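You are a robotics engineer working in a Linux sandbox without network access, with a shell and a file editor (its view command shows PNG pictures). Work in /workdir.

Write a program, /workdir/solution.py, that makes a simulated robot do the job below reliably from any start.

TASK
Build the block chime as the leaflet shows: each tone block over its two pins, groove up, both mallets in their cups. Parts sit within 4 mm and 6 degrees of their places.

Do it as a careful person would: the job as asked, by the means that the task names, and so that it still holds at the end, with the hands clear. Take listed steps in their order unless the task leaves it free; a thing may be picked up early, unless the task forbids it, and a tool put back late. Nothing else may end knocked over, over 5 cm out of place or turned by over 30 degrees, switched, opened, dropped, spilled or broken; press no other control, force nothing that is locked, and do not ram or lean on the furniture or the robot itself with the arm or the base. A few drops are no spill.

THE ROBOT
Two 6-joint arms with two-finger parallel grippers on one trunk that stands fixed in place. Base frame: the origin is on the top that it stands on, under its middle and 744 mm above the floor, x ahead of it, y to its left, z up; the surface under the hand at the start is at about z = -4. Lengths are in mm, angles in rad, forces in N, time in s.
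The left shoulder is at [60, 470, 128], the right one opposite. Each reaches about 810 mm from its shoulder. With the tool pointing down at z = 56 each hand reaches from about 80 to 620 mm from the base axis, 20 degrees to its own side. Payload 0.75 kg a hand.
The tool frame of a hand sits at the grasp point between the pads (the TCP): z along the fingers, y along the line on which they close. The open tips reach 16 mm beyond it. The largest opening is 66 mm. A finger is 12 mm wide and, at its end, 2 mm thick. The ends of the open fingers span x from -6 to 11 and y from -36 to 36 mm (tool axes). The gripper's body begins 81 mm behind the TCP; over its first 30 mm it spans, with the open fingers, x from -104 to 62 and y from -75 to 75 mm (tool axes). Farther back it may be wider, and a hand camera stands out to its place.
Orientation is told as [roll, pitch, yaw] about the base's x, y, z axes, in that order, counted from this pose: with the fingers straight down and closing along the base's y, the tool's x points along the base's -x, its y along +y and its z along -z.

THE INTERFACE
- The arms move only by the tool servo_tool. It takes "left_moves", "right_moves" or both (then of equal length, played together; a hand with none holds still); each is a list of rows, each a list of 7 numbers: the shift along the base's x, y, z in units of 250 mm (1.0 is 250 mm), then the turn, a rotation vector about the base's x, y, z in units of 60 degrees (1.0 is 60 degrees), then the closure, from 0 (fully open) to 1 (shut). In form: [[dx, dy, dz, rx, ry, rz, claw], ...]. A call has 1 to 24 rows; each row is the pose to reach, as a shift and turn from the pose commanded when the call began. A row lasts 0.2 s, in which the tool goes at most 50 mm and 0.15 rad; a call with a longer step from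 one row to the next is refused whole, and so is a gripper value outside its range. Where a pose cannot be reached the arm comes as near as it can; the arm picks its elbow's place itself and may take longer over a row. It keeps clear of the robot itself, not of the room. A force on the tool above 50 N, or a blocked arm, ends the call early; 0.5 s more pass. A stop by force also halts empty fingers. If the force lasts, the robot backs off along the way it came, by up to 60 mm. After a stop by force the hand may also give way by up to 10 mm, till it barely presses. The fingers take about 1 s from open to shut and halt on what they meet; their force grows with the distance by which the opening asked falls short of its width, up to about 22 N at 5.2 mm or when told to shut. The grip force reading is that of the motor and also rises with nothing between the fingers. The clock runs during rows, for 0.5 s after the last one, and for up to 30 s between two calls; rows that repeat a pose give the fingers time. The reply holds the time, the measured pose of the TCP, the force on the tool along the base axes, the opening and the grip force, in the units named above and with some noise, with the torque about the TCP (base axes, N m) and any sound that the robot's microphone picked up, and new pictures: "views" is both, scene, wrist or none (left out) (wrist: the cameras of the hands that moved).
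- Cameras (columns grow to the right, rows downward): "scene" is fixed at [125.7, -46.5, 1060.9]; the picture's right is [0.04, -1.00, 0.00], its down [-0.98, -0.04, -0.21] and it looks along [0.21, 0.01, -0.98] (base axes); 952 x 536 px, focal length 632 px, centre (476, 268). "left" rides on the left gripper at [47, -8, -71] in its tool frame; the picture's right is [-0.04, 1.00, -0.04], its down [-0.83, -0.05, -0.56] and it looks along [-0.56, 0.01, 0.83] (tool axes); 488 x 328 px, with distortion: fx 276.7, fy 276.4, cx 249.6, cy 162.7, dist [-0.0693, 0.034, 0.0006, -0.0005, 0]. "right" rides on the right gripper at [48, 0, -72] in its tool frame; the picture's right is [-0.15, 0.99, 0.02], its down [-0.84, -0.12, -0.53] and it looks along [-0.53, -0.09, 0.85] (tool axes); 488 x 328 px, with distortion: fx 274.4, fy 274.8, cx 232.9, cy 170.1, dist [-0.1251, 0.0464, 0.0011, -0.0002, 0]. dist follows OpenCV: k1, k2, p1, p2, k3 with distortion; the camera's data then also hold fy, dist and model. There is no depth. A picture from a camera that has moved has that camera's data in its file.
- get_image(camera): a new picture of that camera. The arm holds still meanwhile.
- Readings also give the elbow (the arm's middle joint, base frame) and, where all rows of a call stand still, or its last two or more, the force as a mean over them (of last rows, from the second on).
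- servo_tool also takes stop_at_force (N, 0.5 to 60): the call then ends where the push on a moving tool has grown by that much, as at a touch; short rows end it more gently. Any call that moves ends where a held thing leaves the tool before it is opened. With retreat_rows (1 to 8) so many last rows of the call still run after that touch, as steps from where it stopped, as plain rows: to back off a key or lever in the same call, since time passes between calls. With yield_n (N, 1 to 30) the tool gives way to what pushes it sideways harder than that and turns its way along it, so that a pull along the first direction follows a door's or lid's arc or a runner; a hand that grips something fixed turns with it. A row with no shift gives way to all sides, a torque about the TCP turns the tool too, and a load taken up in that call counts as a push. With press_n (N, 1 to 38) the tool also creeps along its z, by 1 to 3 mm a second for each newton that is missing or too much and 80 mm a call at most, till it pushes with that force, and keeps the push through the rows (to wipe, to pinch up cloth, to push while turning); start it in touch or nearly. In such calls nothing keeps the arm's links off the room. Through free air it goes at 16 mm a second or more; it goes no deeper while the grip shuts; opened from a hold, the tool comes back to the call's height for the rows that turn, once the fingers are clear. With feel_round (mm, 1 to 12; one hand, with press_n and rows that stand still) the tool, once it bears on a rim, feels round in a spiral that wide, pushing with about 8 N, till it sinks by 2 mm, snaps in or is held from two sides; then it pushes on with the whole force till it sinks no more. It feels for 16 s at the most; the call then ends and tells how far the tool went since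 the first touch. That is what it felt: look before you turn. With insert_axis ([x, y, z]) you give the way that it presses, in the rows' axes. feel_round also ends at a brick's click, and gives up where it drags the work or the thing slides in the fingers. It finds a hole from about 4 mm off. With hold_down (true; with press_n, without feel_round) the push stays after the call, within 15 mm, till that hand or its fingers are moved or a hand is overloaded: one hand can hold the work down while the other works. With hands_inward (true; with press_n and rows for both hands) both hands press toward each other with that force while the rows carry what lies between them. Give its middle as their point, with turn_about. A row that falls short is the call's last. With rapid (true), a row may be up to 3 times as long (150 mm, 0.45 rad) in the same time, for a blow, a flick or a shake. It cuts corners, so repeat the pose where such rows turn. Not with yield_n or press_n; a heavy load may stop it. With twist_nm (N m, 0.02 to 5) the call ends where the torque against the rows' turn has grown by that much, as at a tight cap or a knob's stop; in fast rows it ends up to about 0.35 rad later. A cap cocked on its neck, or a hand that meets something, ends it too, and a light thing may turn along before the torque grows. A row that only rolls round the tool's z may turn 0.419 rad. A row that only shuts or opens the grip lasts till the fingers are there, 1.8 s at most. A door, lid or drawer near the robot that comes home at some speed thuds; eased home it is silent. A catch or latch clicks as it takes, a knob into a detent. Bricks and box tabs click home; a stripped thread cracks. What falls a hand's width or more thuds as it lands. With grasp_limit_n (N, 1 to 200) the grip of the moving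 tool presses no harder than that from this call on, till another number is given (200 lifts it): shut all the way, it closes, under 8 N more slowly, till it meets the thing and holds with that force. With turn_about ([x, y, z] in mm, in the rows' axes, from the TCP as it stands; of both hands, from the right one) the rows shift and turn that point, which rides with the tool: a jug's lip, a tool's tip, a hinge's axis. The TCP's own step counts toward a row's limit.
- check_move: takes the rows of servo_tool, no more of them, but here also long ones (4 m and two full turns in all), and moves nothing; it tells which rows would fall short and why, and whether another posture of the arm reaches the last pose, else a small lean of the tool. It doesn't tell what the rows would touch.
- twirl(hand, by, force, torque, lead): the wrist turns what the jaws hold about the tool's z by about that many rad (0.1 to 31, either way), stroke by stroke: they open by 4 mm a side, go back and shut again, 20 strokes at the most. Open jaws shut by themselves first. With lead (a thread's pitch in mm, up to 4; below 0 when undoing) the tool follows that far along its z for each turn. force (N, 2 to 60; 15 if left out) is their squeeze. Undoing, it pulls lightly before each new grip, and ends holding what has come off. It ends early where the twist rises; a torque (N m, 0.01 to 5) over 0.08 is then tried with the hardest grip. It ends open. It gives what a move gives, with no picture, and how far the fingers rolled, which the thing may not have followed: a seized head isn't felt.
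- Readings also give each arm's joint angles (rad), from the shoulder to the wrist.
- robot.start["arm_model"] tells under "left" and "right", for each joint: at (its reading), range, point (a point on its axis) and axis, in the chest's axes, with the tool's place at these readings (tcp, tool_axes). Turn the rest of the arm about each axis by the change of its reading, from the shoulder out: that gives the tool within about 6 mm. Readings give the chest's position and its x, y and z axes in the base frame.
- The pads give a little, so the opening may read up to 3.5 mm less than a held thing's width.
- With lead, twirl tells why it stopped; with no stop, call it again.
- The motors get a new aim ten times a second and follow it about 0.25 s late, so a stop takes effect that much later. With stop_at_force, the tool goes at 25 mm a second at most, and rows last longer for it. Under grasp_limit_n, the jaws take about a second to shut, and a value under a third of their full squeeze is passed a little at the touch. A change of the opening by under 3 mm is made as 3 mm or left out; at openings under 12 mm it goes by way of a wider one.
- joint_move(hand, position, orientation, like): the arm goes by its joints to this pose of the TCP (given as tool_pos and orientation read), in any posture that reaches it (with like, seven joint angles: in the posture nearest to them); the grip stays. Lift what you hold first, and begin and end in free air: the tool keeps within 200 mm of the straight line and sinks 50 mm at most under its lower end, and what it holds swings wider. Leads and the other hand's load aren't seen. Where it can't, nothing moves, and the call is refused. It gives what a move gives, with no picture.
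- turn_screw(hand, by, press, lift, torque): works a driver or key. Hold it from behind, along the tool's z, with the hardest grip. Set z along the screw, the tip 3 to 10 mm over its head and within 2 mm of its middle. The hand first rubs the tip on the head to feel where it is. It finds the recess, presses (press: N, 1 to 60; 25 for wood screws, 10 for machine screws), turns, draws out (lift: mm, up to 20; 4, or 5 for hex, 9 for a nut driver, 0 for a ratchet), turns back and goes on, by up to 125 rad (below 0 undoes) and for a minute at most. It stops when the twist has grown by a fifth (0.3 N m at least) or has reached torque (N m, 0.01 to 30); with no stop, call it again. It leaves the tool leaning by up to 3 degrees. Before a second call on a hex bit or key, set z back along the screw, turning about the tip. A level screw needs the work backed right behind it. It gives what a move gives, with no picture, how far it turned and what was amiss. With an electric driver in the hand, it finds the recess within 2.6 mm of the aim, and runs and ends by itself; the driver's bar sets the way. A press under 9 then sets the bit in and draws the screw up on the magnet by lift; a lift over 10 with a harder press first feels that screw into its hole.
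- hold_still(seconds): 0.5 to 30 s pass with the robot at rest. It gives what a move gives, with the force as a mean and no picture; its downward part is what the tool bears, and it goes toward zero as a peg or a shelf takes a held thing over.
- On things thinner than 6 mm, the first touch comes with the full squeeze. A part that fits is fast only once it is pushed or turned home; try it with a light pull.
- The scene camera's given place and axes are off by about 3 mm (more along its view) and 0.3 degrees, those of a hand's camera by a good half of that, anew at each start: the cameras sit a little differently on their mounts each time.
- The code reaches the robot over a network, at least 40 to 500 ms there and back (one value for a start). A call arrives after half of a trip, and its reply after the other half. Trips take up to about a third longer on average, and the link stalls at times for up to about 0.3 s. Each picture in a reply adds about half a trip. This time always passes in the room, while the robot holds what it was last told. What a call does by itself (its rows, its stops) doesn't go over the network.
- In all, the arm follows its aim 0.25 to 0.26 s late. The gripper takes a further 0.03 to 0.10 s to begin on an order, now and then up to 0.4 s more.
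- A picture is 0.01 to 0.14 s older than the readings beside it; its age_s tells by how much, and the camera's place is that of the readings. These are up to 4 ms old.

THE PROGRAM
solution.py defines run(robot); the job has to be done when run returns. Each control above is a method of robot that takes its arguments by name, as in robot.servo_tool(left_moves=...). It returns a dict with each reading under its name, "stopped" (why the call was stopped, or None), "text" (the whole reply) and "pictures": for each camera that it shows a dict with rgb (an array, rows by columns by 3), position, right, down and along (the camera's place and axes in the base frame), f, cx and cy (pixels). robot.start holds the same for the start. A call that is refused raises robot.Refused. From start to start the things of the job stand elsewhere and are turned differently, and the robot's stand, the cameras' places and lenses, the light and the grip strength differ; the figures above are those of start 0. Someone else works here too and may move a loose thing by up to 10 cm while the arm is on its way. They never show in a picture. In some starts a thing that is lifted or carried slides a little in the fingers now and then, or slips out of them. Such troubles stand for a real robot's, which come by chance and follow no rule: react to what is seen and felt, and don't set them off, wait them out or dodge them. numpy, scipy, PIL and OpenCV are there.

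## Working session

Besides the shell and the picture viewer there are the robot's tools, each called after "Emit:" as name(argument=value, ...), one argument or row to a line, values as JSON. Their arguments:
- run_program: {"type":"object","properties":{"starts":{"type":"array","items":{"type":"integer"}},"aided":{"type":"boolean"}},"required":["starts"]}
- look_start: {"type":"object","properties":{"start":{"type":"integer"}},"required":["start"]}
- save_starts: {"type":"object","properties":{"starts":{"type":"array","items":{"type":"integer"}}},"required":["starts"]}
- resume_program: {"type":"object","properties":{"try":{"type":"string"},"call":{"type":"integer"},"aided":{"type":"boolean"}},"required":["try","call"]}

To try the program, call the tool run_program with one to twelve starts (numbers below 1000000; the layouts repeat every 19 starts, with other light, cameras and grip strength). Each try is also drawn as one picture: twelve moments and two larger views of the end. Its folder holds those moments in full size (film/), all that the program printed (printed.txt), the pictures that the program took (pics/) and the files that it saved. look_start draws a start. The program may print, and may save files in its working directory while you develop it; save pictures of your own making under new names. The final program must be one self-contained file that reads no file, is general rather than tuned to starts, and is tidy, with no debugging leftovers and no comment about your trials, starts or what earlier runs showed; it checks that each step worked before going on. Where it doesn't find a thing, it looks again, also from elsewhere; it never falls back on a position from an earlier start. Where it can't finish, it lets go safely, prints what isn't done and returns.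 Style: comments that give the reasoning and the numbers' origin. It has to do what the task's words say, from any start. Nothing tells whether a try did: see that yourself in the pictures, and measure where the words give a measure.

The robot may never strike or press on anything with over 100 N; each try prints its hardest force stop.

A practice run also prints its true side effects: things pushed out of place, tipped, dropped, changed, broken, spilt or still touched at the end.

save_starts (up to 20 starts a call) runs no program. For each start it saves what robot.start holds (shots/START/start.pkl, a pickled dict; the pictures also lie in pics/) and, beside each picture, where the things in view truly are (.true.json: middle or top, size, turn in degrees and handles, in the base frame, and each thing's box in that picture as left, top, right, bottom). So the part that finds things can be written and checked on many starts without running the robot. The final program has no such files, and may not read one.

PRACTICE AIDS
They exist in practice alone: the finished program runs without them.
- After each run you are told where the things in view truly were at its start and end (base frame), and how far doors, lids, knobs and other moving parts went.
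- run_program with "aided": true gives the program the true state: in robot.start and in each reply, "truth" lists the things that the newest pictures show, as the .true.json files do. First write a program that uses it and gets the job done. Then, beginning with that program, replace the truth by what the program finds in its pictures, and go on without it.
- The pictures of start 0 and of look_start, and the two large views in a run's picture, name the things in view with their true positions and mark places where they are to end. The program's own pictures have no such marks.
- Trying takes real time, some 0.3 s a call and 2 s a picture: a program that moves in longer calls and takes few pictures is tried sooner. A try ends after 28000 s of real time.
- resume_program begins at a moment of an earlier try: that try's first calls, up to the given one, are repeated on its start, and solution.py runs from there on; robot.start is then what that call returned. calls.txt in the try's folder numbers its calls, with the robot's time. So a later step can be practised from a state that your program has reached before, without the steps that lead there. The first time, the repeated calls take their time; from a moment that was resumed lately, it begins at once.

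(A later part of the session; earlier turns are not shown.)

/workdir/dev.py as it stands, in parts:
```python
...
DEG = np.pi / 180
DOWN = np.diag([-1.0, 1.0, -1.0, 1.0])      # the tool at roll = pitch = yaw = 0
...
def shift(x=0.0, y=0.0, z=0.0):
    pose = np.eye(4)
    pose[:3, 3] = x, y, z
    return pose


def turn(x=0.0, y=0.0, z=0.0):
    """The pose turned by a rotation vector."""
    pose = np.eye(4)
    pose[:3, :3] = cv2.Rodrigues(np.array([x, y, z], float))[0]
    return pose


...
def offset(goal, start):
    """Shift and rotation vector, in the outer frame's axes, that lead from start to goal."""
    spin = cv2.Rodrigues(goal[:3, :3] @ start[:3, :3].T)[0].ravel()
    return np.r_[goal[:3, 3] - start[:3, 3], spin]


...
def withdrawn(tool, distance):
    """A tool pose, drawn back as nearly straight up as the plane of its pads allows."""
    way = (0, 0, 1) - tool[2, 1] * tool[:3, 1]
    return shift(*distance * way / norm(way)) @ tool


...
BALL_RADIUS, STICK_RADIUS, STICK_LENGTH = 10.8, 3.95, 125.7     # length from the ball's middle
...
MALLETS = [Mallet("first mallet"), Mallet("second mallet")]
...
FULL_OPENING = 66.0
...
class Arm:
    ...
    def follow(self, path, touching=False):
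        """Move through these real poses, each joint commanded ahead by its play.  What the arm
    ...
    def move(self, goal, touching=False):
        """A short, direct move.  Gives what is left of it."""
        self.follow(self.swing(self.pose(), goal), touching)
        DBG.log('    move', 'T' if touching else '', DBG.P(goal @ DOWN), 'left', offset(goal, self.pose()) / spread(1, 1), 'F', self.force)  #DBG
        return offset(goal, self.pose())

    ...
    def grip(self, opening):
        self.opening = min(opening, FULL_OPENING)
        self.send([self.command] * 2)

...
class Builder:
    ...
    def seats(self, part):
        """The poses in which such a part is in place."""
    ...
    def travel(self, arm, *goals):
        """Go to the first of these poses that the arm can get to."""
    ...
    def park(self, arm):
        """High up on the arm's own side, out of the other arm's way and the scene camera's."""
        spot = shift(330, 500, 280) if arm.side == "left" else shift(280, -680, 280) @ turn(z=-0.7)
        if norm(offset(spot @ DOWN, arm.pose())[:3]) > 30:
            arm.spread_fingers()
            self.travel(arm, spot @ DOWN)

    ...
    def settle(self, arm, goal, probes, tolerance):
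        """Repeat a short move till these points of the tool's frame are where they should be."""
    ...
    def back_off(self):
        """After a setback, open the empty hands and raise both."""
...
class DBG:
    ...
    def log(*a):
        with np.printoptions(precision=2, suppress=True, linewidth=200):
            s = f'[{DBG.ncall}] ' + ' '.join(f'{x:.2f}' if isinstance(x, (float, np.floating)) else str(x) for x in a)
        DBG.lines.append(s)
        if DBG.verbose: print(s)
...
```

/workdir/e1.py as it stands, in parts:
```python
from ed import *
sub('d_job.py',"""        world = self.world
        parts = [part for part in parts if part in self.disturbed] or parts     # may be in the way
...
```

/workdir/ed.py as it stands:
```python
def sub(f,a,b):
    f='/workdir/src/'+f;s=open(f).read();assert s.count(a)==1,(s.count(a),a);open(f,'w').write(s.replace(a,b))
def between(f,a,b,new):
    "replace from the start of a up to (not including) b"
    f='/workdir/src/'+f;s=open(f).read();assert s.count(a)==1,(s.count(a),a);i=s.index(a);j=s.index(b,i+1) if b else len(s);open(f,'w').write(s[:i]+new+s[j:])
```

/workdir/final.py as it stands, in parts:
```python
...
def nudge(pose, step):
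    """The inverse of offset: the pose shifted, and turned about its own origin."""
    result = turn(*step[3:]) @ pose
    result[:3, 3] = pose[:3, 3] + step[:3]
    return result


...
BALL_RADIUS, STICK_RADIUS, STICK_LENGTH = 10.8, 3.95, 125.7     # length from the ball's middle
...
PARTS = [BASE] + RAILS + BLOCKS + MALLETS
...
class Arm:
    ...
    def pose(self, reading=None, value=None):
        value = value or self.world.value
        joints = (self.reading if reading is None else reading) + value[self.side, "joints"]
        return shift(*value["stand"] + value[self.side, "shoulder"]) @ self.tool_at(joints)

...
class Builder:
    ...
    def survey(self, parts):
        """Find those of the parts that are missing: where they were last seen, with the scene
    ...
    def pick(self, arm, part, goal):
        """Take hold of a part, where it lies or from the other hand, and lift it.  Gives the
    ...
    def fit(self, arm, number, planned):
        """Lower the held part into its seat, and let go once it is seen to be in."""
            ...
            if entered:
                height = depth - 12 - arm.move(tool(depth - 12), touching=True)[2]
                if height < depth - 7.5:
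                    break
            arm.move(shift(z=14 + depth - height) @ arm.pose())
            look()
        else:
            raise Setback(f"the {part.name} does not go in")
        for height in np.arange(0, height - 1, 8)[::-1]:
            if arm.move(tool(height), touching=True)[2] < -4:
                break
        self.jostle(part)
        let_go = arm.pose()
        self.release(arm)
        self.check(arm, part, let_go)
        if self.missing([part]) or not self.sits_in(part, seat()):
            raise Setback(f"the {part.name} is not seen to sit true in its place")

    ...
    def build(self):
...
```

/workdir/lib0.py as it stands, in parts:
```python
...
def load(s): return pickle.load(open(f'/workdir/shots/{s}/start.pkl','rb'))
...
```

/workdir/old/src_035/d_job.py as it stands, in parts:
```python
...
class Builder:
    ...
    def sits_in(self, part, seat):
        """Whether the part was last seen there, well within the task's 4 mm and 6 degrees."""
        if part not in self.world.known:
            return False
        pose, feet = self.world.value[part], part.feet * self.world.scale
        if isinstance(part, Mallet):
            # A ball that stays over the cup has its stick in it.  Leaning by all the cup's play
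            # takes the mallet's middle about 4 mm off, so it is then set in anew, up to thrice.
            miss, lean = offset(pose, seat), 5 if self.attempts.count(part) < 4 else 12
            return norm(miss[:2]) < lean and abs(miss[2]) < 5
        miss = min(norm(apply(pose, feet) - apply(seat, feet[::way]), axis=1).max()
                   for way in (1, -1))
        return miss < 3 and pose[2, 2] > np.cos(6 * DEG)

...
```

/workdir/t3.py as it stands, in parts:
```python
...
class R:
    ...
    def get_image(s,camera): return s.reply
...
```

```bash
cd /workdir && python - <<'E'
import pickle,numpy as np
np.set_printoptions(precision=1,suppress=True,linewidth=200)
s,calls,moves,snaps=pickle.load(open('runs/037_start254/rec.pkl','rb'))
for m in moves:
    if 1090<=m[7]<=1130: print(m[7],int(m[1]),'want',(m[3]-m[2])[[1,2,4]]*1e3,'head',m[5][[1,2,4]],'got',(m[6]-m[2])[[1,2,4]]*1e3,'cmd-read',(m[8]-m[6])[[1,2,4]]*1e3, calls[m[7]-1][2]['right_wrist_force'],calls[m[7]-1][2]['right_moment'])
E
W=190 ./lg 037:254 1228 1300 'move|travel' | head -40
```

```text
1090 0 want [  8.5 -18.4  12.5] head [ 1. -1.  1.] got [ 10.5 -20.   12.5] cmd-read [11.4 -4.4  3.5] [-6.3, -2.6, -2.8] [0.1, -0.16, -0.03]
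1091 1 want [  2.   25.9 -28.3] head [ 1.  1. -1.] got [ 10.1   9.2 -15.1] cmd-read [  5.3  22.5 -16.7] [0.0, -0.2, 2.5] [-0.02, 0.19, -0.01]
1093 1 want [ -1.8  29.5 -28.4] head [-1.  1. -1.] got [  0.7  14.3 -17.3] cmd-read [-15.9  21.  -14.5] [6.2, 4.1, 1.3] [-0.17, 0.19, 0.04]
1094 1 want [ -2.1  16.8 -13. ] head [-1.  1. -1.] got [ 0.2  3.5 -5.8] cmd-read [-15.8  19.1 -10.6] [7.3, 3.5, 1.6] [-0.18, 0.19, 0.03]
1095 1 want [  2.6  33.2 -32. ] head [ 1.  1. -1.] got [  1.   28.9 -27. ] cmd-read [15.  10.1 -8.4] [0.9, 0.1, 3.0] [-0.17, 0.11, -0.02]
1096 1 want [  7.   23.4 -29.6] head [ 1.  1. -1.] got [ 10.8  10.8 -19.4] cmd-read [  9.7  18.5 -13.6] [1.3, 0.8, 3.5] [-0.03, 0.22, 0.02]
1098 0 want [ -21.3 -123.9  145.3] head [-1. -1.  1.] got [  -5.  -146.7  153.8] cmd-read [-29.8  17.   -5. ] [1.2, 0.6, -3.2] [0.09, -0.15, 0.0]
1100 0 want [-89.2  76.2  11. ] head [-1.  1.  1.] got [-93.6  73.7  11.9] cmd-read [-8.5  8.3  2.5] [6.7, 3.9, 0.5] [0.16, -0.12, 0.03]
1103 0 want [-162.6  220.2  -52.4] head [-1.  1. -1.] got [-169.2  220.6  -48.4] cmd-read [-4.8  5.6 -7.5] [5.4, 2.8, 1.8] [-0.06, 0.18, -0.01]
1106 0 want [-93.9 179.9 -98.6] head [-1.  1. -1.] got [-100.8  174.   -85.8] cmd-read [ -3.4  11.9 -16.3] [5.2, 4.2, 1.3] [-0.15, 0.15, 0.03]
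1109 0 want [ 174.6 -170.1   -4.4] head [ 1. -1.  1.] got [ 177.  -163.8   -7.3] cmd-read [  9.4 -12.3   6.3] [-4.0, -3.5, -2.9] [0.08, -0.01, -0.02]
1111 0 want [  6.7  24.7 -36.5] head [ 1.  1. -1.] got [  7.3  25.6 -39.1] cmd-read [11.2  5.2 -0.9] [0.0, 0.3, 2.3] [-0.08, 0.19, 0.01]
1112 0 want [-0.6 -0.8  2.5] head [ 1. -1.  1.] got [ 4.6 -3.5  4.2] cmd-read [ 6.6 -3.3  1.6] [-1.7, -1.3, 0.5] [-0.04, 0.19, -0.01]
1113 1 want [  4.5  34.4 -43.1] head [ 1.  1. -1.] got [  1.2  33.4 -42.8] cmd-read [15.1  6.7 -3.3] [0.3, -0.8, 2.2] [-0.09, 0.04, 0.0]
1114 1 want [  9.2  17.3 -22.6] head [ 1.  1. -1.] got [  3.5  17.3 -18.8] cmd-read [17.6  5.7 -6.8] [0.9, -0.3, 2.7] [-0.14, 0.1, -0.01]
1116 0 want [ -21.8 -101.5  125.2] head [-1. -1.  1.] got [-26.1 -91.9 117.8] cmd-read [ -7.6 -15.3  10.4] [0.8, -0.1, -2.3] [0.16, -0.14, 0.0]
1118 0 want [  39.5 -123.6   83.7] head [ 1. -1.  1.] got [  38.9 -121.    81.5] cmd-read [12.8 -8.3  5.3] [-5.7, -4.2, -2.1] [0.11, -0.16, -0.01]
1121 0 want [-43.4 113.  -71.1] head [-1.  1. -1.] got [-49.4 121.4 -79. ] cmd-read [-5.8 -2.7  4.9] [5.9, 3.4, 1.8] [-0.06, 0.18, 0.0]
1123 0 want [ 13.1  19.7 -26.3] head [ 1.  1. -1.] got [ 10.6  21.9 -27.4] cmd-read [13.9  2.7 -1.2] [0.8, 0.1, 2.4] [-0.05, 0.21, 0.02]
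1124 1 want [  8.3  21.1 -27.8] head [ 1.  1. -1.] got [ 13.5   8.4 -17.4] cmd-read [  6.3  17.5 -12.6] [-0.4, -0.6, 2.4] [-0.19, 0.16, -0.01]
1126 1 want [ 13.2  12.6 -11.3] head [ 1.  1. -1.] got [19.8  1.3 -3.9] cmd-read [ 5.1 16.2 -9.6] [-0.7, 1.1, 1.0] [0.02, -0.1, 0.0]
1127 1 want [-6.1 12.9 -9.4] head [-1.  1. -1.] got [-0.1  0.4 -0.3] cmd-read [-17.7  17.3 -11.3] [2.0, 0.6, -1.9] [0.12, -0.23, 0.0]
1128 1 want [  0.2  31.7 -34.5] head [-1.  1. -1.] got [  0.1  10.  -17. ] cmd-read [-11.6  26.6 -19.7] [2.6, 1.6, 1.6] [-0.15, 0.25, -0.02]
1130 0 want [ -23.4 -121.9  148.3] head [-1. -1.  1.] got [ -11.8 -143.1  157.9] cmd-read [-23.2  16.3  -7.4] [1.2, 0.7, -3.0] [0.13, -0.11, 0.04]
[1228] look right bas:58/63 1ra:18/19 2ra:7/10 blu:2/2 pur:91/91 1ma:1/15! 2ma:27/27
[1231] look right bas:66/75 1ra:16/16 2ra:14/17 gre:32/32 blu:71/71 pur:106/106 1ma:0/11! 2ma:28/28
[1231] UPRIGHT second mallet [ 3.66 0.71 -0.12]
[1232] REL 406,-274,84 t3 -> 411,-273,84 t2
[1232] SETBACK the first mallet is not where the right hand can take it
[1234] PICK second mallet right (414.4,-273.0,140.7 y0.0 t0.2) cost 0.01 grasp (1.2,0.7,2.3 y30.0 t8.0) open 35.62
[1237] look right bas:48/69[0.56] 1ra:5/7 2ra:8/10 ora:14/14 yel:46/46 gre:58/58 blu:72/72 pur:87/87 1ma:6/6 2ma:23/26
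[1240] look right bas:40/58[0.61] 1ra:4/4 2ra:7/8 ora:18/18 yel:51/51 gre:67/67 blu:66/66 pur:77/78 1ma:5/5 2ma:25/28
[1245] gap 19.10 21.62
[1249] look bas:36/40 1ra:11/12 2ra:7/8 red:22/22 ora:50/50 yel:80/80 gre:71/71 blu:77/77 pur:80/80 2ma:52/53 hold (-0.9,-0.2,-2.4 y-30.0 t6.7) d [-0. -0.24 -1.19 -0.08 1.16 -0.01]
[1249] feet [ 9.5 6.66 30.25]
[1252] look bas:47/57 1ra:7/9 2ra:4/7 red:8/8 ora:34/34 yel:66/66 gre:78/78 blu:77/77 pur:81/81 1ma:8/8 2ma:47/49 hold (-0.5,-0.0,-3.4 y-30.0 t6.6) d [-0.45 0.19 0.95 0.19 0.15 0.02]
[1252] feet [ 0.46 -0.08 15.31]
[1256] probe F [ 0.2 -0.3 3. ]
[1257] look bas:41/54[0.69] 1ra:6/6 2ra:1/5! ora:18/18 yel:50/50 gre:74/74 blu:59/59 pur:75/75 1ma:5/5 2ma:44/46 hold (-0.6,-0.1,-3.1 y-30.0 t7.1) d [ 0.11 -0.12 -0.28 -0.06 -0.47 -0. ]
[1257] feet [ 1.28 1.23 -5.21]
[1266] look right bas:56/79[0.68] 1ra:9/10 2ra:3/7! red:1/1 ora:24/24 yel:40/40 gre:42/42 blu:74/74 pur:90/90 1ma:13/28 2ma:23/25
[1269] look right bas:82/107 1ra:7/7 2ra:5/7 yel:12/12 gre:27/27 blu:52/52 pur:58/59 1ma:24/27 2ma:26/28
[1269] PLACED second mallet (410.8,-273.2,141.4 y-0.0 t0.2) [0.54 0.62 0.59] True
[1269] PICK first mallet right (350.8,-273.4,144.1 y0.1 t0.2) cost 0.04 grasp (1.2,0.7,2.3 y30.0 t8.0) open 35.62
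[1272] look right bas:52/75 1ra:0/1! 2ra:5/7 red:6/6 ora:16/16 yel:34/34 gre:55/55 blu:83/83 pur:69/69 1ma:24/26 2ma:28/28
[1275] look right bas:100/120 1ra:6/7 2ra:6/9 ora:6/6 yel:9/9 gre:20/20 blu:35/35 pur:72/72 1ma:14/27 2ma:9/9
[1278] look right bas:89/112 1ra:5/6 2ra:5/7 red:24/24 ora:34/34 yel:50/50 gre:71/71 blu:88/88 pur:50/50 1ma:18/19 2ma:26/27
[1278] PICK first mallet right (351.1,-272.7,142.4 y0.1 t0.2) cost 0.04 grasp (1.2,0.7,2.3 y30.0 t8.0) open 35.62
[1281] look right bas:55/74 1ra:0/1! 2ra:5/6 red:6/6 ora:16/16 yel:34/34 gre:55/55 blu:82/82 pur:67/67 1ma:27/28 2ma:27/28
[1284] look right bas:107/131 1ra:7/8 2ra:7/9 ora:11/11 yel:15/15 gre:20/20 blu:36/36 pur:78/78 1ma:19/25 2ma:11/11
[1289] gap 17.90 21.62
[1293] look bas:75/85 2ra:11/15 red:21/21 ora:31/31 yel:37/37 gre:33/33 blu:36/37 pur:52/52 1ma:50/53 hold (0.4,-0.5,0.3 y-30.4 t7.3) d [-0.35 1.9 -0.67 0.8 0.97 0.13]
[1293] feet [11.99 7.09 28.94]
[1296] look bas:103/119 2ra:8/12 red:8/8 ora:18/18 yel:22/22 gre:27/27 blu:30/30 pur:23/23 1ma:52/54 hold (0.3,-0.4,0.4 y-30.5 t7.3) d [ 0.1 0.09 -0.09 0.05 0. 0.07]
[1296] feet [-0.07 0.81 14.48]
[1298] probe F [1.5 1.5 3. ]
[1299] look bas:89/107 1ra:1/1 2ra:5/8 ora:13/13 yel:18/18 gre:22/22 blu:24/24 pur:24/24 1ma:41/46 hold (0.1,-0.2,0.9 y-30.6 t8.2) d [ 0.24 0.14 -0.52 0.16 -0.83 0.08]
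[1299] feet [ 0.37 0.2 -4.56]
```

```bash
cd /workdir && export OMP_NUM_THREADS=1 && cat > s_rel.py <<'E'

# practice only: which way of nudging leaves a mallet upright?
def truth(b, arm, seat):
    r = b.robot.get_image(camera=arm.side)
    ms = [t for t in r.get('truth', []) if t['name'].startswith('mallet')]
    if not ms: return 'none'
    t = min(ms, key=lambda t: norm(np.array(t['centre'][:2]) - seat[:2, 3]))
    return '%d,%d t%d' % (*t['centre'][:2], t.get('tilt', 0))
def slow(arm, gaps):
    rows = [[0] * 6 + [1 - g / FULL_OPENING] for g in gaps]
    arm.opening = gaps[-1]; arm.gap = arm.robot.servo_tool(right_moves=rows)['right_finger_gap']
def script(b):
    arm = b.arms[0]; w = b.world; width = 2 * BALL_RADIUS * w.scale
    for i in range(24):
        part = MALLETS[i // 12]; mode = i % 4
        n = int(np.argmin([norm(offset(s, w.value[part])[:2]) for s in b.seats(part)]))
        try:
            seat = b.seats(part)[n]
            tool = shift(*seat[:3, 3]) @ turn(z=(-60, 30, 120)[i // 4 % 3] * DEG) @ turn(y=8 * DEG) @ DOWN @ shift(-1, 0, -2.5)
            arm.opening = width + 24
            b.travel(arm, withdrawn(tool, 40))
            b.settle(arm, withdrawn(tool, 20), [(0, 0, 0)], 1.2)
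            arm.move(withdrawn(tool, 7)); arm.move(tool)
            arm.move(tool @ shift(y=18 * (-1) ** (i // 2)))       # make it lean
            b.settle(arm, tool, [(0, 0, 0)], 1.2)
            out = [truth(b, arm, seat)]
            more = (1, 3, 1, 3)[mode]
            if mode < 2: arm.grip(width + more)
            else: slow(arm, [width + more + k for k in (19.2, 16, 12.8, 9.6, 6.4, 3.2, 0, 0, 0)])
            out.append('%.1f ' % arm.gap + truth(b, arm, seat))
            arm.grip(width + 24); out.append(truth(b, arm, seat))
            arm.follow([withdrawn(tool, height) for height in (8, 16, 28, 45)]); out.append(truth(b, arm, seat))
            DBG.log('REL', mode, ' | '.join(out))
        except Setback as why: DBG.log('SETBACK', why); b.back_off()
    b.park(arm)
E
python build.py resume 035:254 650 s_rel.py
```

```text
(no output)
```

Emit:
resume_program(
  try="035_start254",
  call=650,
  aided=true,
)

```text
start 254: the program ran to its end; ended at 1108 s after 378 calls; force stops 0; side effects: none; picture: runs/038_start254/film.png
truly, at the start (base frame, mm): chime base middle [382.0, -141.0, 21.0], turned -90.0 degrees; pinned rail middle [238.0, -164.0, 20.0], turned -102.0 degrees; pinned rail middle [115.0, -223.0, 20.0], turned 84.0 degrees; red grooved tone block middle [395.0, -391.0, 8.0], turned -7.0 degrees; orange grooved tone block middle [277.0, 210.0, 8.0], turned -179.0 degrees; yellow grooved tone block middle [310.0, -531.0, 8.0], turned -173.0 degrees; green grooved tone block middle [422.0, 138.0, 8.0], turned -175.0 degrees; blue grooved tone block middle [482.0, -521.0, 8.0], turned 46.0 degrees; purple grooved tone block middle [158.0, 42.0, 8.0], turned 47.0 degrees; mallet middle [233.0, -366.0,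 73.0], turned -91.0 degrees; mallet middle [230.0, -429.0, 73.0], turned -92.0 degrees; slim dark foil packet middle [265.0, 270.0, 9.0], turned -1.0 degrees; slim copper foil packet middle [435.0, 266.0, 9.0], turned -1.0 degrees; slim silver foil packet middle [267.0, 350.0, 9.0], turned -1.0 degrees; slim copper foil packet middle [437.0, 346.0, 9.0], turned -1.0 degrees; leaflet middle [621.0, -111.0, 124.0], turned -88.0 degrees
truly, at the end (base frame, mm): chime base middle [381.0, -142.0, 21.0], turned -91.0 degrees; pinned rail middle [325.0, -125.0, 36.0], turned -83.0 degrees; pinned rail middle [435.0, -127.0, 36.0], turned 82.0 degrees; red grooved tone block middle [382.0, -27.0, 45.0], turned -1.0 degrees; orange grooved tone block middle [380.0, -67.0, 45.0], turned -1.0 degrees; yellow grooved tone block middle [379.0, -107.0, 45.0], turned 179.0 degrees; green grooved tone block middle [379.0, -147.0, 45.0], turned -1.0 degrees; blue grooved tone block middle [379.0, -187.0, 45.0], turned -1.0 degrees; purple grooved tone block middle [380.0, -226.0, 45.0], turned -1.0 degrees; mallet middle [410.0, -270.0, 84.0], turned -85.0 degrees; mallet middle [351.0, -275.0, 84.0], turned -68.0 degrees; short divider middle [291.0, -681.0, 19.0], turned -91.0 degrees; short divider middle [256.0, -680.0, 19.0], turned -91.0 degrees; long divider middle [326.0, -682.0, 19.0], turned -91.0 degrees; short divider middle [221.0, -680.0, 19.0], turned -91.0 degrees; long divider middle [360.0, -682.0, 19.0], turned -91.0 degrees
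[1028] END calls 1028 pics 96 real s 327.30 cpu 1.62
```

```bash
cd /workdir && grep -E "REL|SETBACK|CRASH" runs/038_start254/log.txt | sort -s -k3,3 | cut -c1-200
```

```text
[666] REL 0 352,-270 t4 | 23.0 349,-270 t3 | 349,-270 t3 | 349,-270 t3
[727] REL 0 350,-269 t3 | 22.6 351,-273 t0 | 350,-273 t0 | 350,-273 t0
[790] REL 0 349,-276 t4 | 22.6 352,-275 t3 | 352,-275 t3 | 352,-275 t3
[849] REL 0 412,-271 t2 | 22.6 410,-273 t0 | 410,-273 t0 | 410,-273 t0
[914] REL 0 408,-270 t3 | 22.2 410,-274 t0 | 409,-270 t4 | 409,-270 t4
[976] REL 0 408,-275 t2 | 23.0 411,-276 t4 | 411,-276 t4 | 411,-276 t4
[681] REL 1 352,-269 t4 | 25.0 348,-270 t3 | 348,-270 t3 | 348,-270 t3
[744] REL 1 348,-270 t3 | 24.6 351,-271 t2 | 351,-271 t2 | 351,-271 t2
[804] REL 1 349,-276 t4 | 24.6 352,-275 t3 | 352,-275 t3 | 352,-275 t3
[865] REL 1 413,-271 t4 | 25.0 412,-274 t2 | 413,-273 t4 | 413,-273 t4
[929] REL 1 409,-270 t4 | 24.2 412,-272 t2 | 412,-271 t3 | 412,-271 t3
[994] REL 1 409,-276 t3 | 25.0 412,-275 t3 | 412,-275 t3 | 412,-275 t3
[696] REL 2 347,-272 t4 | 22.6 349,-270 t3 | 349,-270 t3 | 349,-270 t3
[759] REL 2 353,-274 t4 | 22.6 353,-271 t3 | 353,-271 t3 | 353,-271 t3
[820] REL 2 354,-273 t4 | 22.6 351,-275 t3 | 351,-275 t3 | 351,-275 t3
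[880] REL 2 409,-276 t3 | 22.2 412,-276 t4 | 412,-276 t4 | 412,-276 t4
[945] REL 2 413,-274 t3 | 23.0 413,-273 t4 | 413,-273 t4 | 413,-273 t4
[1010] REL 2 413,-274 t3 | 23.0 412,-276 t4 | 412,-276 t4 | 412,-276 t4
[711] REL 3 347,-273 t3 | 24.6 350,-270 t2 | 350,-270 t2 | 350,-270 t2
[775] REL 3 352,-275 t4 | 24.6 353,-273 t3 | 353,-274 t4 | 353,-274 t4
[834] REL 3 354,-273 t4 | 25.0 351,-275 t3 | 351,-275 t3 | 351,-275 t3
[898] REL 3 409,-276 t3 | 24.2 412,-276 t3 | 411,-276 t4 | 411,-276 t4
[961] REL 3 413,-273 t4 | 25.0 413,-271 t3 | 413,-271 t3 | 413,-271 t3
[1025] REL 3 412,-271 t3 | 24.2 410,-271 t3 | 410,-270 t3 | 410,-270 t3
```

```bash
cd /workdir && export OMP_NUM_THREADS=1 && cp old/src_035/d_job.py src/d_job.py && diff -rq src old/src_035; cat > /tmp/e.py <<'E'
import sys; sys.path.insert(0,'/workdir')
from ed import sub
sub('d_job.py','''            miss, lean = offset(pose, seat), 5 if self.attempts.count(part) < 4 else 12
''','''            miss, lean = offset(pose, seat), 6 if self.attempts.count(part) < 4 else 12
''')
sub('d_job.py','''        for height in np.arange(0, height - 1, 8)[::-1]:
            if arm.move(tool(height), touching=True)[2] < -4:
                break
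''','''        home = seat()
        if part in MALLETS:
            # Let go upright, a mallet may topple right across its cup's bore.  So the stick is
            # first laid against one side, swivelling in the pads, with the ball a little beyond.
            axis = -tool(0)[:3, 1]
            home = nudge(home, np.r_[4 * np.cross((0, 0, 1), axis), 2.5 * DEG * axis])
        for height in np.arange(0, height - 1, 8)[::-1]:
            if arm.move(shift(z=height) @ home @ inv(arm.hold), touching=True)[2] < -4:
                break
''')
E
python /tmp/e.py && cat > s_rel.py <<'E'

# practice only: how does a released mallet come to rest?
def truth(b, arm, seat):
    r = b.robot.get_image(camera=arm.side)
    ms = [t for t in r.get('truth', []) if t['name'].startswith('mallet')]
    if not ms: return 'none'
    t = min(ms, key=lambda t: norm(np.array(t['centre'][:2]) - seat[:2, 3]))
    return '%d,%d,%d t%d' % (*t['centre'], t.get('tilt', 0))
_release = Builder.release
def release(self, arm):
    seat = arm.pose() @ arm.hold; before = truth(self, arm, seat); force = arm.force
    _release(self, arm)
    DBG.log('REL', before, '->', truth(self, arm, seat), force)
Builder.release = release
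def script(b):
    arm = b.arms[0]
    for i in range(globals().get('TRIALS', 18)):
        part = MALLETS[i % 2]
        try:
            b.survey(PARTS)
            n = int(np.argmin([norm(offset(s, b.world.value[part])[:2]) for s in b.seats(part)]))
            b.fit(arm, n, b.pick(arm, part, b.seats(part)[n]))
        except Setback as why: DBG.log('SETBACK', why); b.back_off()
    b.build()
E
python build.py dev && python build.py resume 035:254 650 s_rel.py; awk 'length>100' final.py
```

```text
(no output)
```

Emit:
resume_program(
  try="035_start254",
  call=650,
  aided=true,
)

```text
start 254: the program ran to its end; ended at 1379 s after 738 calls; force stops 0; side effects: none; picture: runs/039_start254/film.png
truly, at the start (base frame, mm): chime base middle [382.0, -141.0, 21.0], turned -90.0 degrees; pinned rail middle [238.0, -164.0, 20.0], turned -102.0 degrees; pinned rail middle [115.0, -223.0, 20.0], turned 84.0 degrees; red grooved tone block middle [395.0, -391.0, 8.0], turned -7.0 degrees; orange grooved tone block middle [277.0, 210.0, 8.0], turned -179.0 degrees; yellow grooved tone block middle [310.0, -531.0, 8.0], turned -173.0 degrees; green grooved tone block middle [422.0, 138.0, 8.0], turned -175.0 degrees; blue grooved tone block middle [482.0, -521.0, 8.0], turned 46.0 degrees; purple grooved tone block middle [158.0, 42.0, 8.0], turned 47.0 degrees; mallet middle [233.0, -366.0, 73.0], turned -91.0 degrees; mallet middle [230.0, -429.0, 73.0], turned -92.0 degrees; slim dark foil packet middle [265.0, 270.0, 9.0], turned -1.0 degrees; slim copper foil packet middle [435.0, 266.0, 9.0], turned -1.0 degrees; slim silver foil packet middle [267.0, 350.0, 9.0], turned -1.0 degrees; slim copper foil packet middle [437.0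, 346.0, 9.0], turned -1.0 degrees; leaflet middle [621.0, -111.0, 124.0], turned -88.0 degrees
truly, at the end (base frame, mm): chime base middle [397.0, -134.0, 21.0], turned -84.0 degrees; pinned rail middle [340.0, -124.0, 36.0], turned -77.0 degrees; pinned rail middle [450.0, -114.0, 36.0], turned 88.0 degrees; red grooved tone block middle [386.0, -20.0, 45.0], turned 5.0 degrees; orange grooved tone block middle [388.0, -60.0, 45.0], turned 5.0 degrees; yellow grooved tone block middle [392.0, -100.0, 45.0], turned -175.0 degrees; green grooved tone block middle [396.0, -140.0, 45.0], turned 5.0 degrees; blue grooved tone block middle [400.0, -178.0, 45.0], turned 5.0 degrees; purple grooved tone block middle [404.0, -217.0, 45.0], turned 5.0 degrees; mallet middle [439.0, -264.0, 84.0], turned -87.0 degrees; mallet middle [377.0, -268.0, 84.0], turned -87.0 degrees; short divider middle [291.0, -681.0, 19.0], turned -91.0 degrees; short divider middle [256.0, -680.0, 19.0], turned -91.0 degrees; long divider middle [326.0, -682.0, 19.0], turned -91.0 degrees; short divider middle [221.0, -680.0, 19.0], turned -91.0 degrees; press beam middle [311.0, 524.0, 11.0], turned -91.0 degrees
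Setback: the second mallet is not seen to sit true in its place.
The chime is built.
[1388] END calls 1388 pics 183 real s 740.86 cpu 68.62
```

```bash
cd /workdir && grep -E "REL|PLACED|SETBACK|CRASH|MISSED" runs/039_start254/log.txt | sed 's/ mallet//' | cut -c1-200 | grep -v "not seen to sit"; W=190 ./lg 039:254 668 682
```

```text
[678] REL 351,-271,84 t1 -> 352,-271,84 t2 [ 0.9  0.1 12.5]
[684] PLACED first (355.9,-269.7,141.5 y20.0 t2.5) [8.41 4.8  0.72] True
[713] REL 412,-272,84 t1 -> 409,-274,84 t1 [ 2.   0.8 12.1]
[719] PLACED second (410.9,-274.6,141.3 y-0.2 t2.7) [4.01 1.04 0.64] True
[752] REL 352,-271,84 t1 -> 350,-273,84 t1 [0.8 1.3 6.6]
[758] PLACED first (352.2,-272.9,142.0 y0.2 t2.7) [4.49 2.65 1.22] True
[791] REL 413,-272,85 t0 -> 412,-270,84 t2 [0.3 0.2 2. ]
[797] PLACED second (413.2,-267.3,141.3 y-0.2 t2.4) [3.58 7.43 0.61] True
[830] REL 353,-271,84 t1 -> 353,-272,84 t0 [-1.4 -1.1  6.5]
[836] PLACED first (355.5,-271.3,141.3 y-0.2 t2.5) [5.92 3.63 0.51] True
[863] REL 416,-270,85 t2 -> 413,-272,84 t2 [4.8 1.6 1.5]
[869] PLACED second (413.8,-272.6,141.6 y-0.1 t2.7) [2.27 1.7  0.88] True
[898] REL 358,-271,84 t0 -> 355,-273,84 t3 [0.  0.  3.4]
[904] PLACED first (353.9,-274.4,142.2 y0.1 t2.6) [-0.05  0.24  1.43] True
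[932] REL 419,-269,84 t0 -> 418,-270,84 t0 [ 1.3 -0.1  9.6]
[938] PLACED second (420.6,-269.7,141.4 y0.0 t2.6) [5.28 3.47 0.72] True
[965] REL 360,-270,84 t1 -> 361,-270,84 t2 [-0.4 -0.7  6.7]
[971] PLACED first (364.4,-269.9,142.2 y0.2 t2.5) [8.32 4.58 1.47] True
[1000] REL 421,-269,84 t0 -> 421,-268,84 t1 [0.  0.2 8.9]
[1006] PLACED second (423.0,-267.0,141.3 y-0.3 t2.5) [5.68 5.52 0.61] True
[1033] REL 362,-270,84 t1 -> 360,-271,84 t1 [-0.1  0.2  8.3]
[1039] PLACED first (362.1,-271.7,141.8 y0.1 t2.8) [4.96 2.67 1.11] True
[1070] REL 425,-268,84 t0 -> 425,-267,84 t0 [1.6 0.4 9.3]
[1076] PLACED second (427.7,-267.1,141.2 y-0.1 t2.7) [6.82 4.14 0.57] True
[1105] REL 366,-269,84 t1 -> 364,-269,84 t0 [-0.7  0.2 10.7]
[1111] PLACED first (366.8,-269.1,141.7 y-0.1 t2.9) [5.88 5.32 0.97] True
[1145] REL 428,-266,84 t0 -> 428,-265,84 t2 [ 0.2 -0.4  2.7]
[1151] PLACED second (431.7,-263.1,141.3 y-0.1 t2.5) [7.42 6.49 0.58] True
[1180] REL 371,-269,84 t1 -> 370,-269,84 t0 [3.  2.1 3. ]
[1186] PLACED first (371.8,-269.1,142.1 y-0.1 t2.7) [6.1  3.81 1.41] True
[1222] REL 432,-264,84 t0 -> 431,-265,84 t0 [0.3 0.5 5.8]
[1228] PLACED second (433.4,-265.2,141.6 y-0.4 t2.4) [5.72 3.41 0.9 ] True
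[1259] REL 373,-268,84 t0 -> 369,-269,84 t3 [ 0.2 -0.3 10.9]
[1265] PLACED first (368.7,-270.4,141.7 y-0.1 t2.5) [-1.08  2.43  0.95] True
[1298] REL 435,-263,84 t0 -> 437,-264,84 t3 [ 3.6  1.1 13. ]
[1304] PLACED second (441.8,-266.1,141.3 y-0.2 t2.7) [10.86  1.63  0.67] False
[1336] REL 436,-262,84 t1 -> 439,-264,84 t3 [0.3 1.1 2.7]
[1342] PLACED second (442.8,-268.3,141.5 y0.1 t2.4) [ 8.02 -2.57  0.79] False
[1373] REL 440,-262,84 t0 -> 439,-264,84 t2 [1.7 0.8 8.7]
[1379] PLACED second (441.0,-266.0,141.3 y0.4 t2.7) [ 4.97 -0.33  0.65] True
[668] look bas:76/95 2ra:10/12 red:17/17 ora:47/47 yel:49/49 gre:48/48 blu:40/40 pur:33/34 1ma:48/51 2ma:6/6 hold (-3.4,-0.2,-1.1 y-0.2 t8.2) d [ 0.16 0.04 -0.34 0.02 -0.07 0.17]
[668] feet [-0.04 -0.5 14.7 ]
[669] move (355.4,-271.0,173.2 y20.6 t8.2) left [ 0.83 0.48 -1.39 -0.09 0.11 -0.02] F [0.9 0.3 2.2]
[670] probe F [0.8 0.7 2.5]
[671] look bas:71/87 2ra:8/12 red:3/3 ora:27/27 yel:42/42 gre:42/42 blu:32/32 pur:35/35 1ma:37/42 2ma:5/5 hold (-3.5,-0.1,-0.9 y-0.4 t8.9) d [ 0.12 0.05 -0.23 -0.02 -0.7 0.14]
[671] feet [ 0.91 0.53 -5.54]
[672] move T (355.4,-271.1,157.9 y20.7 t8.9) left [ 0.16 -0.19 -0.24 -0.12 0.1 0.14] F [ 0.9 -0.6 3.4]
[673] move T (359.2,-269.7,149.4 y20.6 t6.5) left [ 1.93 0.02 0.84 0.07 -0.54 -0.1 ] F [4.8 2.6 2. ]
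[674] move T (359.2,-269.7,141.4 y20.6 t6.5) left [ 1.86 0.14 -1.71 -0.15 -0.06 -0.1 ] F [ 0.9 0.1 12.5]
[678] REL 351,-271,84 t1 -> 352,-271,84 t2 [ 0.9 0.1 12.5]
[679] travel right (339.6,-279.5,203.1 y20.8 t6.6) room 18.00 ends 28.43 30.00 1 203.08
[681] look right bas:66/80 1ra:7/9 2ra:10/14 red:16/16 ora:18/18 yel:25/25 gre:38/38 blu:75/75 pur:83/84 1ma:20/26 2ma:27/28
[682] travel right (292.8,-297.3,203.1 y20.8 t6.6) room 18.00 ends 30.00 30.00 1 203.08
```

```bash
cd /workdir && export OMP_NUM_THREADS=1 && cat > /tmp/e.py <<'E'
import sys; sys.path.insert(0,'/workdir')
from ed import sub
sub('d_job.py','''            # Let go upright, a mallet may topple right across its cup's bore.  So the stick is
            # first laid against one side, swivelling in the pads, with the ball a little beyond.
            axis = -tool(0)[:3, 1]
            home = nudge(home, np.r_[4 * np.cross((0, 0, 1), axis), 2.5 * DEG * axis])
''','''            # Let go upright, a mallet may topple right across its cup's bore.  So it is leant
            # against the rim: the ball 4 mm to one side, the foot by its 1 mm of play as well.
            axis = tool(0)[:3, 1]
            home = nudge(home, np.r_[4 * np.cross((0, 0, 1), axis), -3 / STICK_LENGTH * axis])
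''')
E
python /tmp/e.py && sed -i 's/DBG.log(.PLACED., part.name, DBG.P(world.value\[part\]), (apply(world.value\[part\], feet) - apply(seat(), feet)).ravel()/DBG.log("PLACED", part.name, DBG.P(world.value[part]), (apply(world.value[part], feet * (part not in MALLETS)) - apply(seat(), feet * (part not in MALLETS))).ravel()/' src/d_job.py && grep -n PLACED src/d_job.py && python build.py dev && python build.py resume 035:254 650 s_rel.py; awk 'length>100' final.py
```

```text
713:        DBG.log("PLACED", part.name, DBG.P(world.value[part]), (apply(world.value[part], feet * (part not in MALLETS)) - apply(seat(), feet * (part not in MALLETS))).ravel(), self.sits_in(part, seat()))  #DBG
```

Emit:
resume_program(
  try="035_start254",
  call=650,
  aided=true,
)

```text
start 254: the program ran to its end; ended at 1398 s after 754 calls; force stops 0; side effects: none; picture: runs/040_start254/film.png
truly, at the start (base frame, mm): chime base middle [382.0, -141.0, 21.0], turned -90.0 degrees; pinned rail middle [238.0, -164.0, 20.0], turned -102.0 degrees; pinned rail middle [115.0, -223.0, 20.0], turned 84.0 degrees; red grooved tone block middle [395.0, -391.0, 8.0], turned -7.0 degrees; orange grooved tone block middle [277.0, 210.0, 8.0], turned -179.0 degrees; yellow grooved tone block middle [310.0, -531.0, 8.0], turned -173.0 degrees; green grooved tone block middle [422.0, 138.0, 8.0], turned -175.0 degrees; blue grooved tone block middle [482.0, -521.0, 8.0], turned 46.0 degrees; purple grooved tone block middle [158.0, 42.0, 8.0], turned 47.0 degrees; mallet middle [233.0, -366.0, 73.0], turned -91.0 degrees; mallet middle [230.0, -429.0, 73.0], turned -92.0 degrees; slim dark foil packet middle [265.0, 270.0, 9.0], turned -1.0 degrees; slim copper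 foil packet middle [435.0, 266.0, 9.0], turned -1.0 degrees; slim silver foil packet middle [267.0, 350.0, 9.0], turned -1.0 degrees; slim copper foil packet middle [437.0, 346.0, 9.0], turned -1.0 degrees; leaflet middle [621.0, -111.0, 124.0], turned -88.0 degrees
truly, at the end (base frame, mm): chime base middle [377.0, -144.0, 21.0], turned -92.0 degrees; pinned rail middle [321.0, -126.0, 36.0], turned -85.0 degrees; pinned rail middle [431.0, -131.0, 36.0], turned 81.0 degrees; red grooved tone block middle [381.0, -30.0, 45.0], turned -3.0 degrees; orange grooved tone block middle [378.0, -69.0, 45.0], turned -3.0 degrees; yellow grooved tone block middle [376.0, -110.0, 45.0], turned 177.0 degrees; green grooved tone block middle [374.0, -150.0, 45.0], turned -3.0 degrees; blue grooved tone block middle [374.0, -188.0, 45.0], turned -3.0 degrees; purple grooved tone block middle [373.0, -228.0, 45.0], turned -3.0 degrees; mallet middle [399.0, -278.0, 84.0], turned -87.0 degrees; mallet middle [340.0, -276.0, 84.0], turned -151.0 degrees; short divider middle [291.0, -681.0, 19.0], turned -91.0 degrees; short divider middle [256.0, -680.0, 19.0], turned -91.0 degrees; short divider middle [221.0, -680.0, 19.0], turned -91.0 degrees; long divider middle [326.0, -682.0, 19.0], turned -91.0 degrees; press beam middle [311.0, 524.0, 11.0], turned -91.0 degrees
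Setback: the second mallet is not seen to sit true in its place.
The chime is built.
[1404] END calls 1404 pics 191 real s 666.85 cpu 75.90
```

```bash
cd /workdir && grep -E "REL|PLACED|SETBACK|CRASH|MISSED" runs/040_start254/log.txt | sed 's/ mallet//' | cut -c1-200 | grep -v "not seen to sit" | sed 's/([^)]*)//' | paste - - 
```

```text
[679] REL 347,-273,84 t3 -> 347,-273,84 t3 [ 1.  -1.   4.2]	[685] PLACED first  [-5.05 -1.33  0.7 ] True
[715] REL 407,-275,84 t3 -> 407,-274,84 t4 [ 0.8 -0.2  4.7]	[721] PLACED second  [-5.68 -2.2   0.14] False
[778] REL 346,-274,84 t3 -> 346,-274,84 t3 [0.7 1.2 3.9]	[784] PLACED first  [-4.69 -1.76  0.36] True
[815] REL 405,-275,84 t3 -> 405,-275,84 t3 [1.5 1.1 6.6]	[821] PLACED second  [-4.63 -2.79  0.28] True
[851] REL 346,-273,84 t2 -> 344,-273,84 t3 [ 0.5 -0.7  7.7]	[857] PLACED first  [-5.91  0.33  0.47] True
[886] REL 406,-274,84 t1 -> 405,-275,84 t3 [ 1.5  0.9 12.4]	[892] PLACED second  [-4.62 -2.84  0.59] True
[928] REL 345,-274,84 t3 -> 345,-274,84 t3 [1.1 0.6 6.1]	[934] PLACED first  [-3.58 -1.63  0.21] True
[962] REL 406,-275,84 t3 -> 405,-275,84 t4 [0.9 0.5 7.8]	[968] PLACED second  [-5.51 -1.95  0.38] True
[996] REL 345,-274,84 t3 -> 345,-274,84 t3 [ 0.2 -0.1  1.1]	[1002] PLACED first  [-4.52 -1.13  0.77] True
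[1032] REL 405,-275,84 t2 -> 405,-276,84 t2 [ 3.6  2.1 11.6]	[1038] PLACED second  [-3.1  -2.05  0.62] True
[1067] REL 344,-274,84 t2 -> 344,-274,84 t2 [ 0.4 -0.7  6.7]	[1073] PLACED first  [-3.52 -2.14  1.23] True
[1105] REL 402,-276,84 t4 -> 402,-276,84 t4 [1.7 1.9 6.4]	[1111] PLACED second  [-5.41 -2.75  0.62] False
[1141] REL 343,-274,84 t2 -> 343,-274,84 t2 [-1.1 -1.6 12.1]	[1147] PLACED first  [-3.41 -0.67  0.14] True
[1177] REL 401,-276,84 t3 -> 401,-276,84 t3 [-1.7 -1.2  2. ]	[1183] PLACED second  [-3.84 -1.83  0.59] True
[1211] REL 342,-274,84 t2 -> 341,-274,84 t3 [ 1.6  0.9 12.2]	[1217] PLACED first  [-3.95 -1.12  0.78] True
[1246] REL 401,-277,84 t2 -> 401,-277,84 t2 [1.7 1.7 7.4]	[1252] PLACED second  [-2.95 -1.81  0.65] True
[1280] REL 341,-274,84 t2 -> 341,-274,84 t2 [-0.3 -0.5  5.8]	[1286] PLACED first  [-3.51 -1.34  1.53] True
[1314] REL 400,-277,84 t3 -> 399,-278,84 t4 [0.6 1.6 1.7]	[1320] PLACED second  [-5.44 -3.22  0.68] False
[1350] REL 399,-277,84 t3 -> 398,-278,84 t4 [ 0.2 -0.8  4.2]	[1356] PLACED second  [-5.76 -2.72  0.58] False
[1389] REL 399,-278,84 t3 -> 399,-278,84 t3 [1.  1.2 5.3]	[1395] PLACED second  [-3.59 -2.24  0.73] True
```

```bash
cd /workdir && export OMP_NUM_THREADS=1 && cat > /tmp/e.py <<'E'
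import sys; sys.path.insert(0,'/workdir')
from ed import sub
sub('d_job.py','''            # against the rim: the ball 4 mm to one side, the foot by its 1 mm of play as well.
''','''            # against the rim: the foot goes aside by its 1 mm of play, the ball 1.5 mm further.
''')
sub('d_job.py','''np.r_[4 * np.cross((0, 0, 1), axis), -3 / STICK_LENGTH * axis])''','''np.r_[2.5 * np.cross((0, 0, 1), axis), -1.5 / STICK_LENGTH * axis])''')
E
python /tmp/e.py && python build.py dev && python build.py resume 035:254 650 s_rel.py; awk 'length>100' final.py
```

```text
(no output)
```

Emit:
resume_program(
  try="035_start254",
  call=650,
  aided=true,
)

```text
start 254: the program ran to its end; ended at 1377 s after 714 calls; force stops 0; side effects: none; picture: runs/041_start254/film.png
truly, at the start (base frame, mm): chime base middle [382.0, -141.0, 21.0], turned -90.0 degrees; pinned rail middle [238.0, -164.0, 20.0], turned -102.0 degrees; pinned rail middle [115.0, -223.0, 20.0], turned 84.0 degrees; red grooved tone block middle [395.0, -391.0, 8.0], turned -7.0 degrees; orange grooved tone block middle [277.0, 210.0, 8.0], turned -179.0 degrees; yellow grooved tone block middle [310.0, -531.0, 8.0], turned -173.0 degrees; green grooved tone block middle [422.0, 138.0, 8.0], turned -175.0 degrees; blue grooved tone block middle [482.0, -521.0, 8.0], turned 46.0 degrees; purple grooved tone block middle [158.0, 42.0, 8.0], turned 47.0 degrees; mallet middle [233.0, -366.0, 73.0], turned -91.0 degrees; mallet middle [230.0, -429.0, 73.0], turned -92.0 degrees; slim dark foil packet middle [265.0, 270.0, 9.0], turned -1.0 degrees; slim copper foil packet middle [435.0, 266.0, 9.0], turned -1.0 degrees; slim silver foil packet middle [267.0, 350.0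, 9.0], turned -1.0 degrees; slim copper foil packet middle [437.0, 346.0, 9.0], turned -1.0 degrees; leaflet middle [621.0, -111.0, 124.0], turned -88.0 degrees
truly, at the end (base frame, mm): chime base middle [379.0, -143.0, 21.0], turned -91.0 degrees; pinned rail middle [323.0, -126.0, 36.0], turned -84.0 degrees; pinned rail middle [433.0, -130.0, 36.0], turned 81.0 degrees; red grooved tone block middle [382.0, -29.0, 45.0], turned -2.0 degrees; orange grooved tone block middle [379.0, -68.0, 45.0], turned -2.0 degrees; yellow grooved tone block middle [377.0, -109.0, 45.0], turned 178.0 degrees; green grooved tone block middle [377.0, -149.0, 45.0], turned -2.0 degrees; blue grooved tone block middle [376.0, -188.0, 45.0], turned -2.0 degrees; purple grooved tone block middle [376.0, -227.0, 45.0], turned -2.0 degrees; mallet middle [403.0, -276.0, 84.0], turned -89.0 degrees; mallet middle [343.0, -275.0, 84.0], turned -91.0 degrees; short divider middle [291.0, -681.0, 19.0], turned -91.0 degrees; short divider middle [256.0, -680.0, 19.0], turned -91.0 degrees; short divider middle [221.0, -680.0, 19.0], turned -91.0 degrees; long divider middle [326.0, -682.0, 19.0], turned -91.0 degrees; press beam middle [311.0, 524.0, 11.0], turned -91.0 degrees
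The chime is built.
[1364] END calls 1364 pics 169 real s 634.27 cpu 71.70
```

```bash
cd /workdir && grep -E "REL|PLACED|SETBACK|CRASH|MISSED" runs/041_start254/log.txt | sed 's/ mallet//' | cut -c1-200 | grep -v "not seen to sit" | sed 's/([^)]*)//' | paste - - 
```

```text
[678] REL 348,-273,84 t2 -> 348,-273,84 t2 [-0.2 -0.8  9.6]	[684] PLACED first  [-2.75 -0.83  0.55] True
[722] REL 408,-273,84 t2 -> 407,-274,84 t4 [0.8 1.1 2.6]	[728] PLACED second  [-5.98 -1.66  0.48] False
[759] REL 349,-273,84 t1 -> 348,-274,84 t2 [0.4 0.3 2.7]	[765] PLACED first  [-2.8  -2.3   0.72] True
[800] REL 408,-274,84 t1 -> 406,-275,84 t4 [ 0.5 -0.7  3.4]	[806] PLACED second  [-5.53 -2.08  0.13] True
[837] REL 347,-273,84 t1 -> 348,-272,84 t0 [-3.  -2.1  5.8]	[843] PLACED first  [0.47 1.03 0.66] True
[887] REL 407,-275,84 t2 -> 407,-276,84 t2 [ 0.8 -0.3 10.6]	[893] PLACED second  [-2.42 -2.78  0.5 ] True
[930] REL 346,-274,84 t1 -> 346,-274,84 t2 [-2.9 -1.1  9.6]	[936] PLACED first  [-2.15 -2.1   0.47] True
[967] REL 406,-274,85 t1 -> 409,-277,84 t4 [ 0.4 -0.1  2.5]	[973] PLACED second  [ 5.1  -5.12  0.38] False
[1004] REL 345,-275,84 t2 -> 345,-275,84 t3 [0.6 0.1 4.9]	[1010] PLACED first  [-4.28 -2.75  0.58] True
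[1042] REL 405,-275,84 t2 -> 404,-276,84 t4 [ 0.2 -0.1  3.3]	[1048] PLACED second  [-5.32 -2.98  0.17] False
[1080] REL 345,-274,84 t2 -> 345,-274,84 t2 [-2.1 -2.7  8.8]	[1086] PLACED first  [-3.66 -0.34  0.26] True
[1120] REL 406,-275,86 t0 -> 408,-273,84 t1 [ 1.1 -0.2  2.5]	[1126] PLACED second  [2.02 2.35 0.75] True
[1155] REL 345,-274,84 t1 -> 343,-274,84 t3 [ 1.2 -0.2 13.4]	[1161] PLACED first  [-5.67 -0.43  0.42] True
[1185] MISSED second False	[1199] REL 404,-275,84 t2 -> 404,-277,84 t3 [-0.5  0.6  0.5]
[1205] PLACED second  [-3.6  -4.44  0.63] True	[1236] REL 345,-274,84 t1 -> 347,-274,84 t1 [-0.9  0.1  5.9]
[1242] PLACED first  [ 1.52 -0.74  1.23] True	[1275] REL 404,-276,84 t2 -> 404,-276,84 t2 [ 0.8 -0.2  3.5]
[1281] PLACED second  [-2.53 -1.93  0.85] True	[1314] REL 343,-275,84 t2 -> 343,-275,84 t2 [0.1 1.3 7. ]
[1320] PLACED first  [-3.14 -1.97  1.4 ] True	[1349] REL 403,-276,84 t3 -> 403,-276,84 t3 [1.1 0.7 4.2]
[1355] PLACED second  [-3.54 -2.06  0.48] True	
```

```bash
cd /workdir && export OMP_NUM_THREADS=1 && cat > /tmp/e.py <<'E'
import sys; sys.path.insert(0,'/workdir')
from ed import sub
sub('d_job.py','''        home = seat()
        if part in MALLETS:
            # Let go upright, a mallet may topple right across its cup's bore.  So it is leant
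            # against the rim: the foot goes aside by its 1 mm of play, the ball 1.5 mm further.
''','''        home, heights = seat(), [*np.arange(0, height - 1, 8)[::-1]]
        if part in MALLETS:
            # Let go upright or hanging, a mallet may topple right across its cup's bore.  So it
            # is leant against the rim, the foot aside by its 1 mm of play and the ball 1.5 mm
            # further, and lowered till the floor is felt.
''')
sub('d_job.py','''        for height in np.arange(0, height - 1, 8)[::-1]:
            if arm.move(shift(z=height) @ home @ inv(arm.hold), touching=True)[2] < -4:
                break
''','''            heights += [-1.2, -2.4]
        for height in heights:
            short = -arm.move(shift(z=height) @ home @ inv(arm.hold), touching=True)[2]
            if short > 4 or height <= 0 and arm.force[2] > 6:
                break
''')
E
python /tmp/e.py && python build.py dev && python build.py resume 035:254 650 s_rel.py; awk 'length>100' final.py
```

```text
(no output)
```

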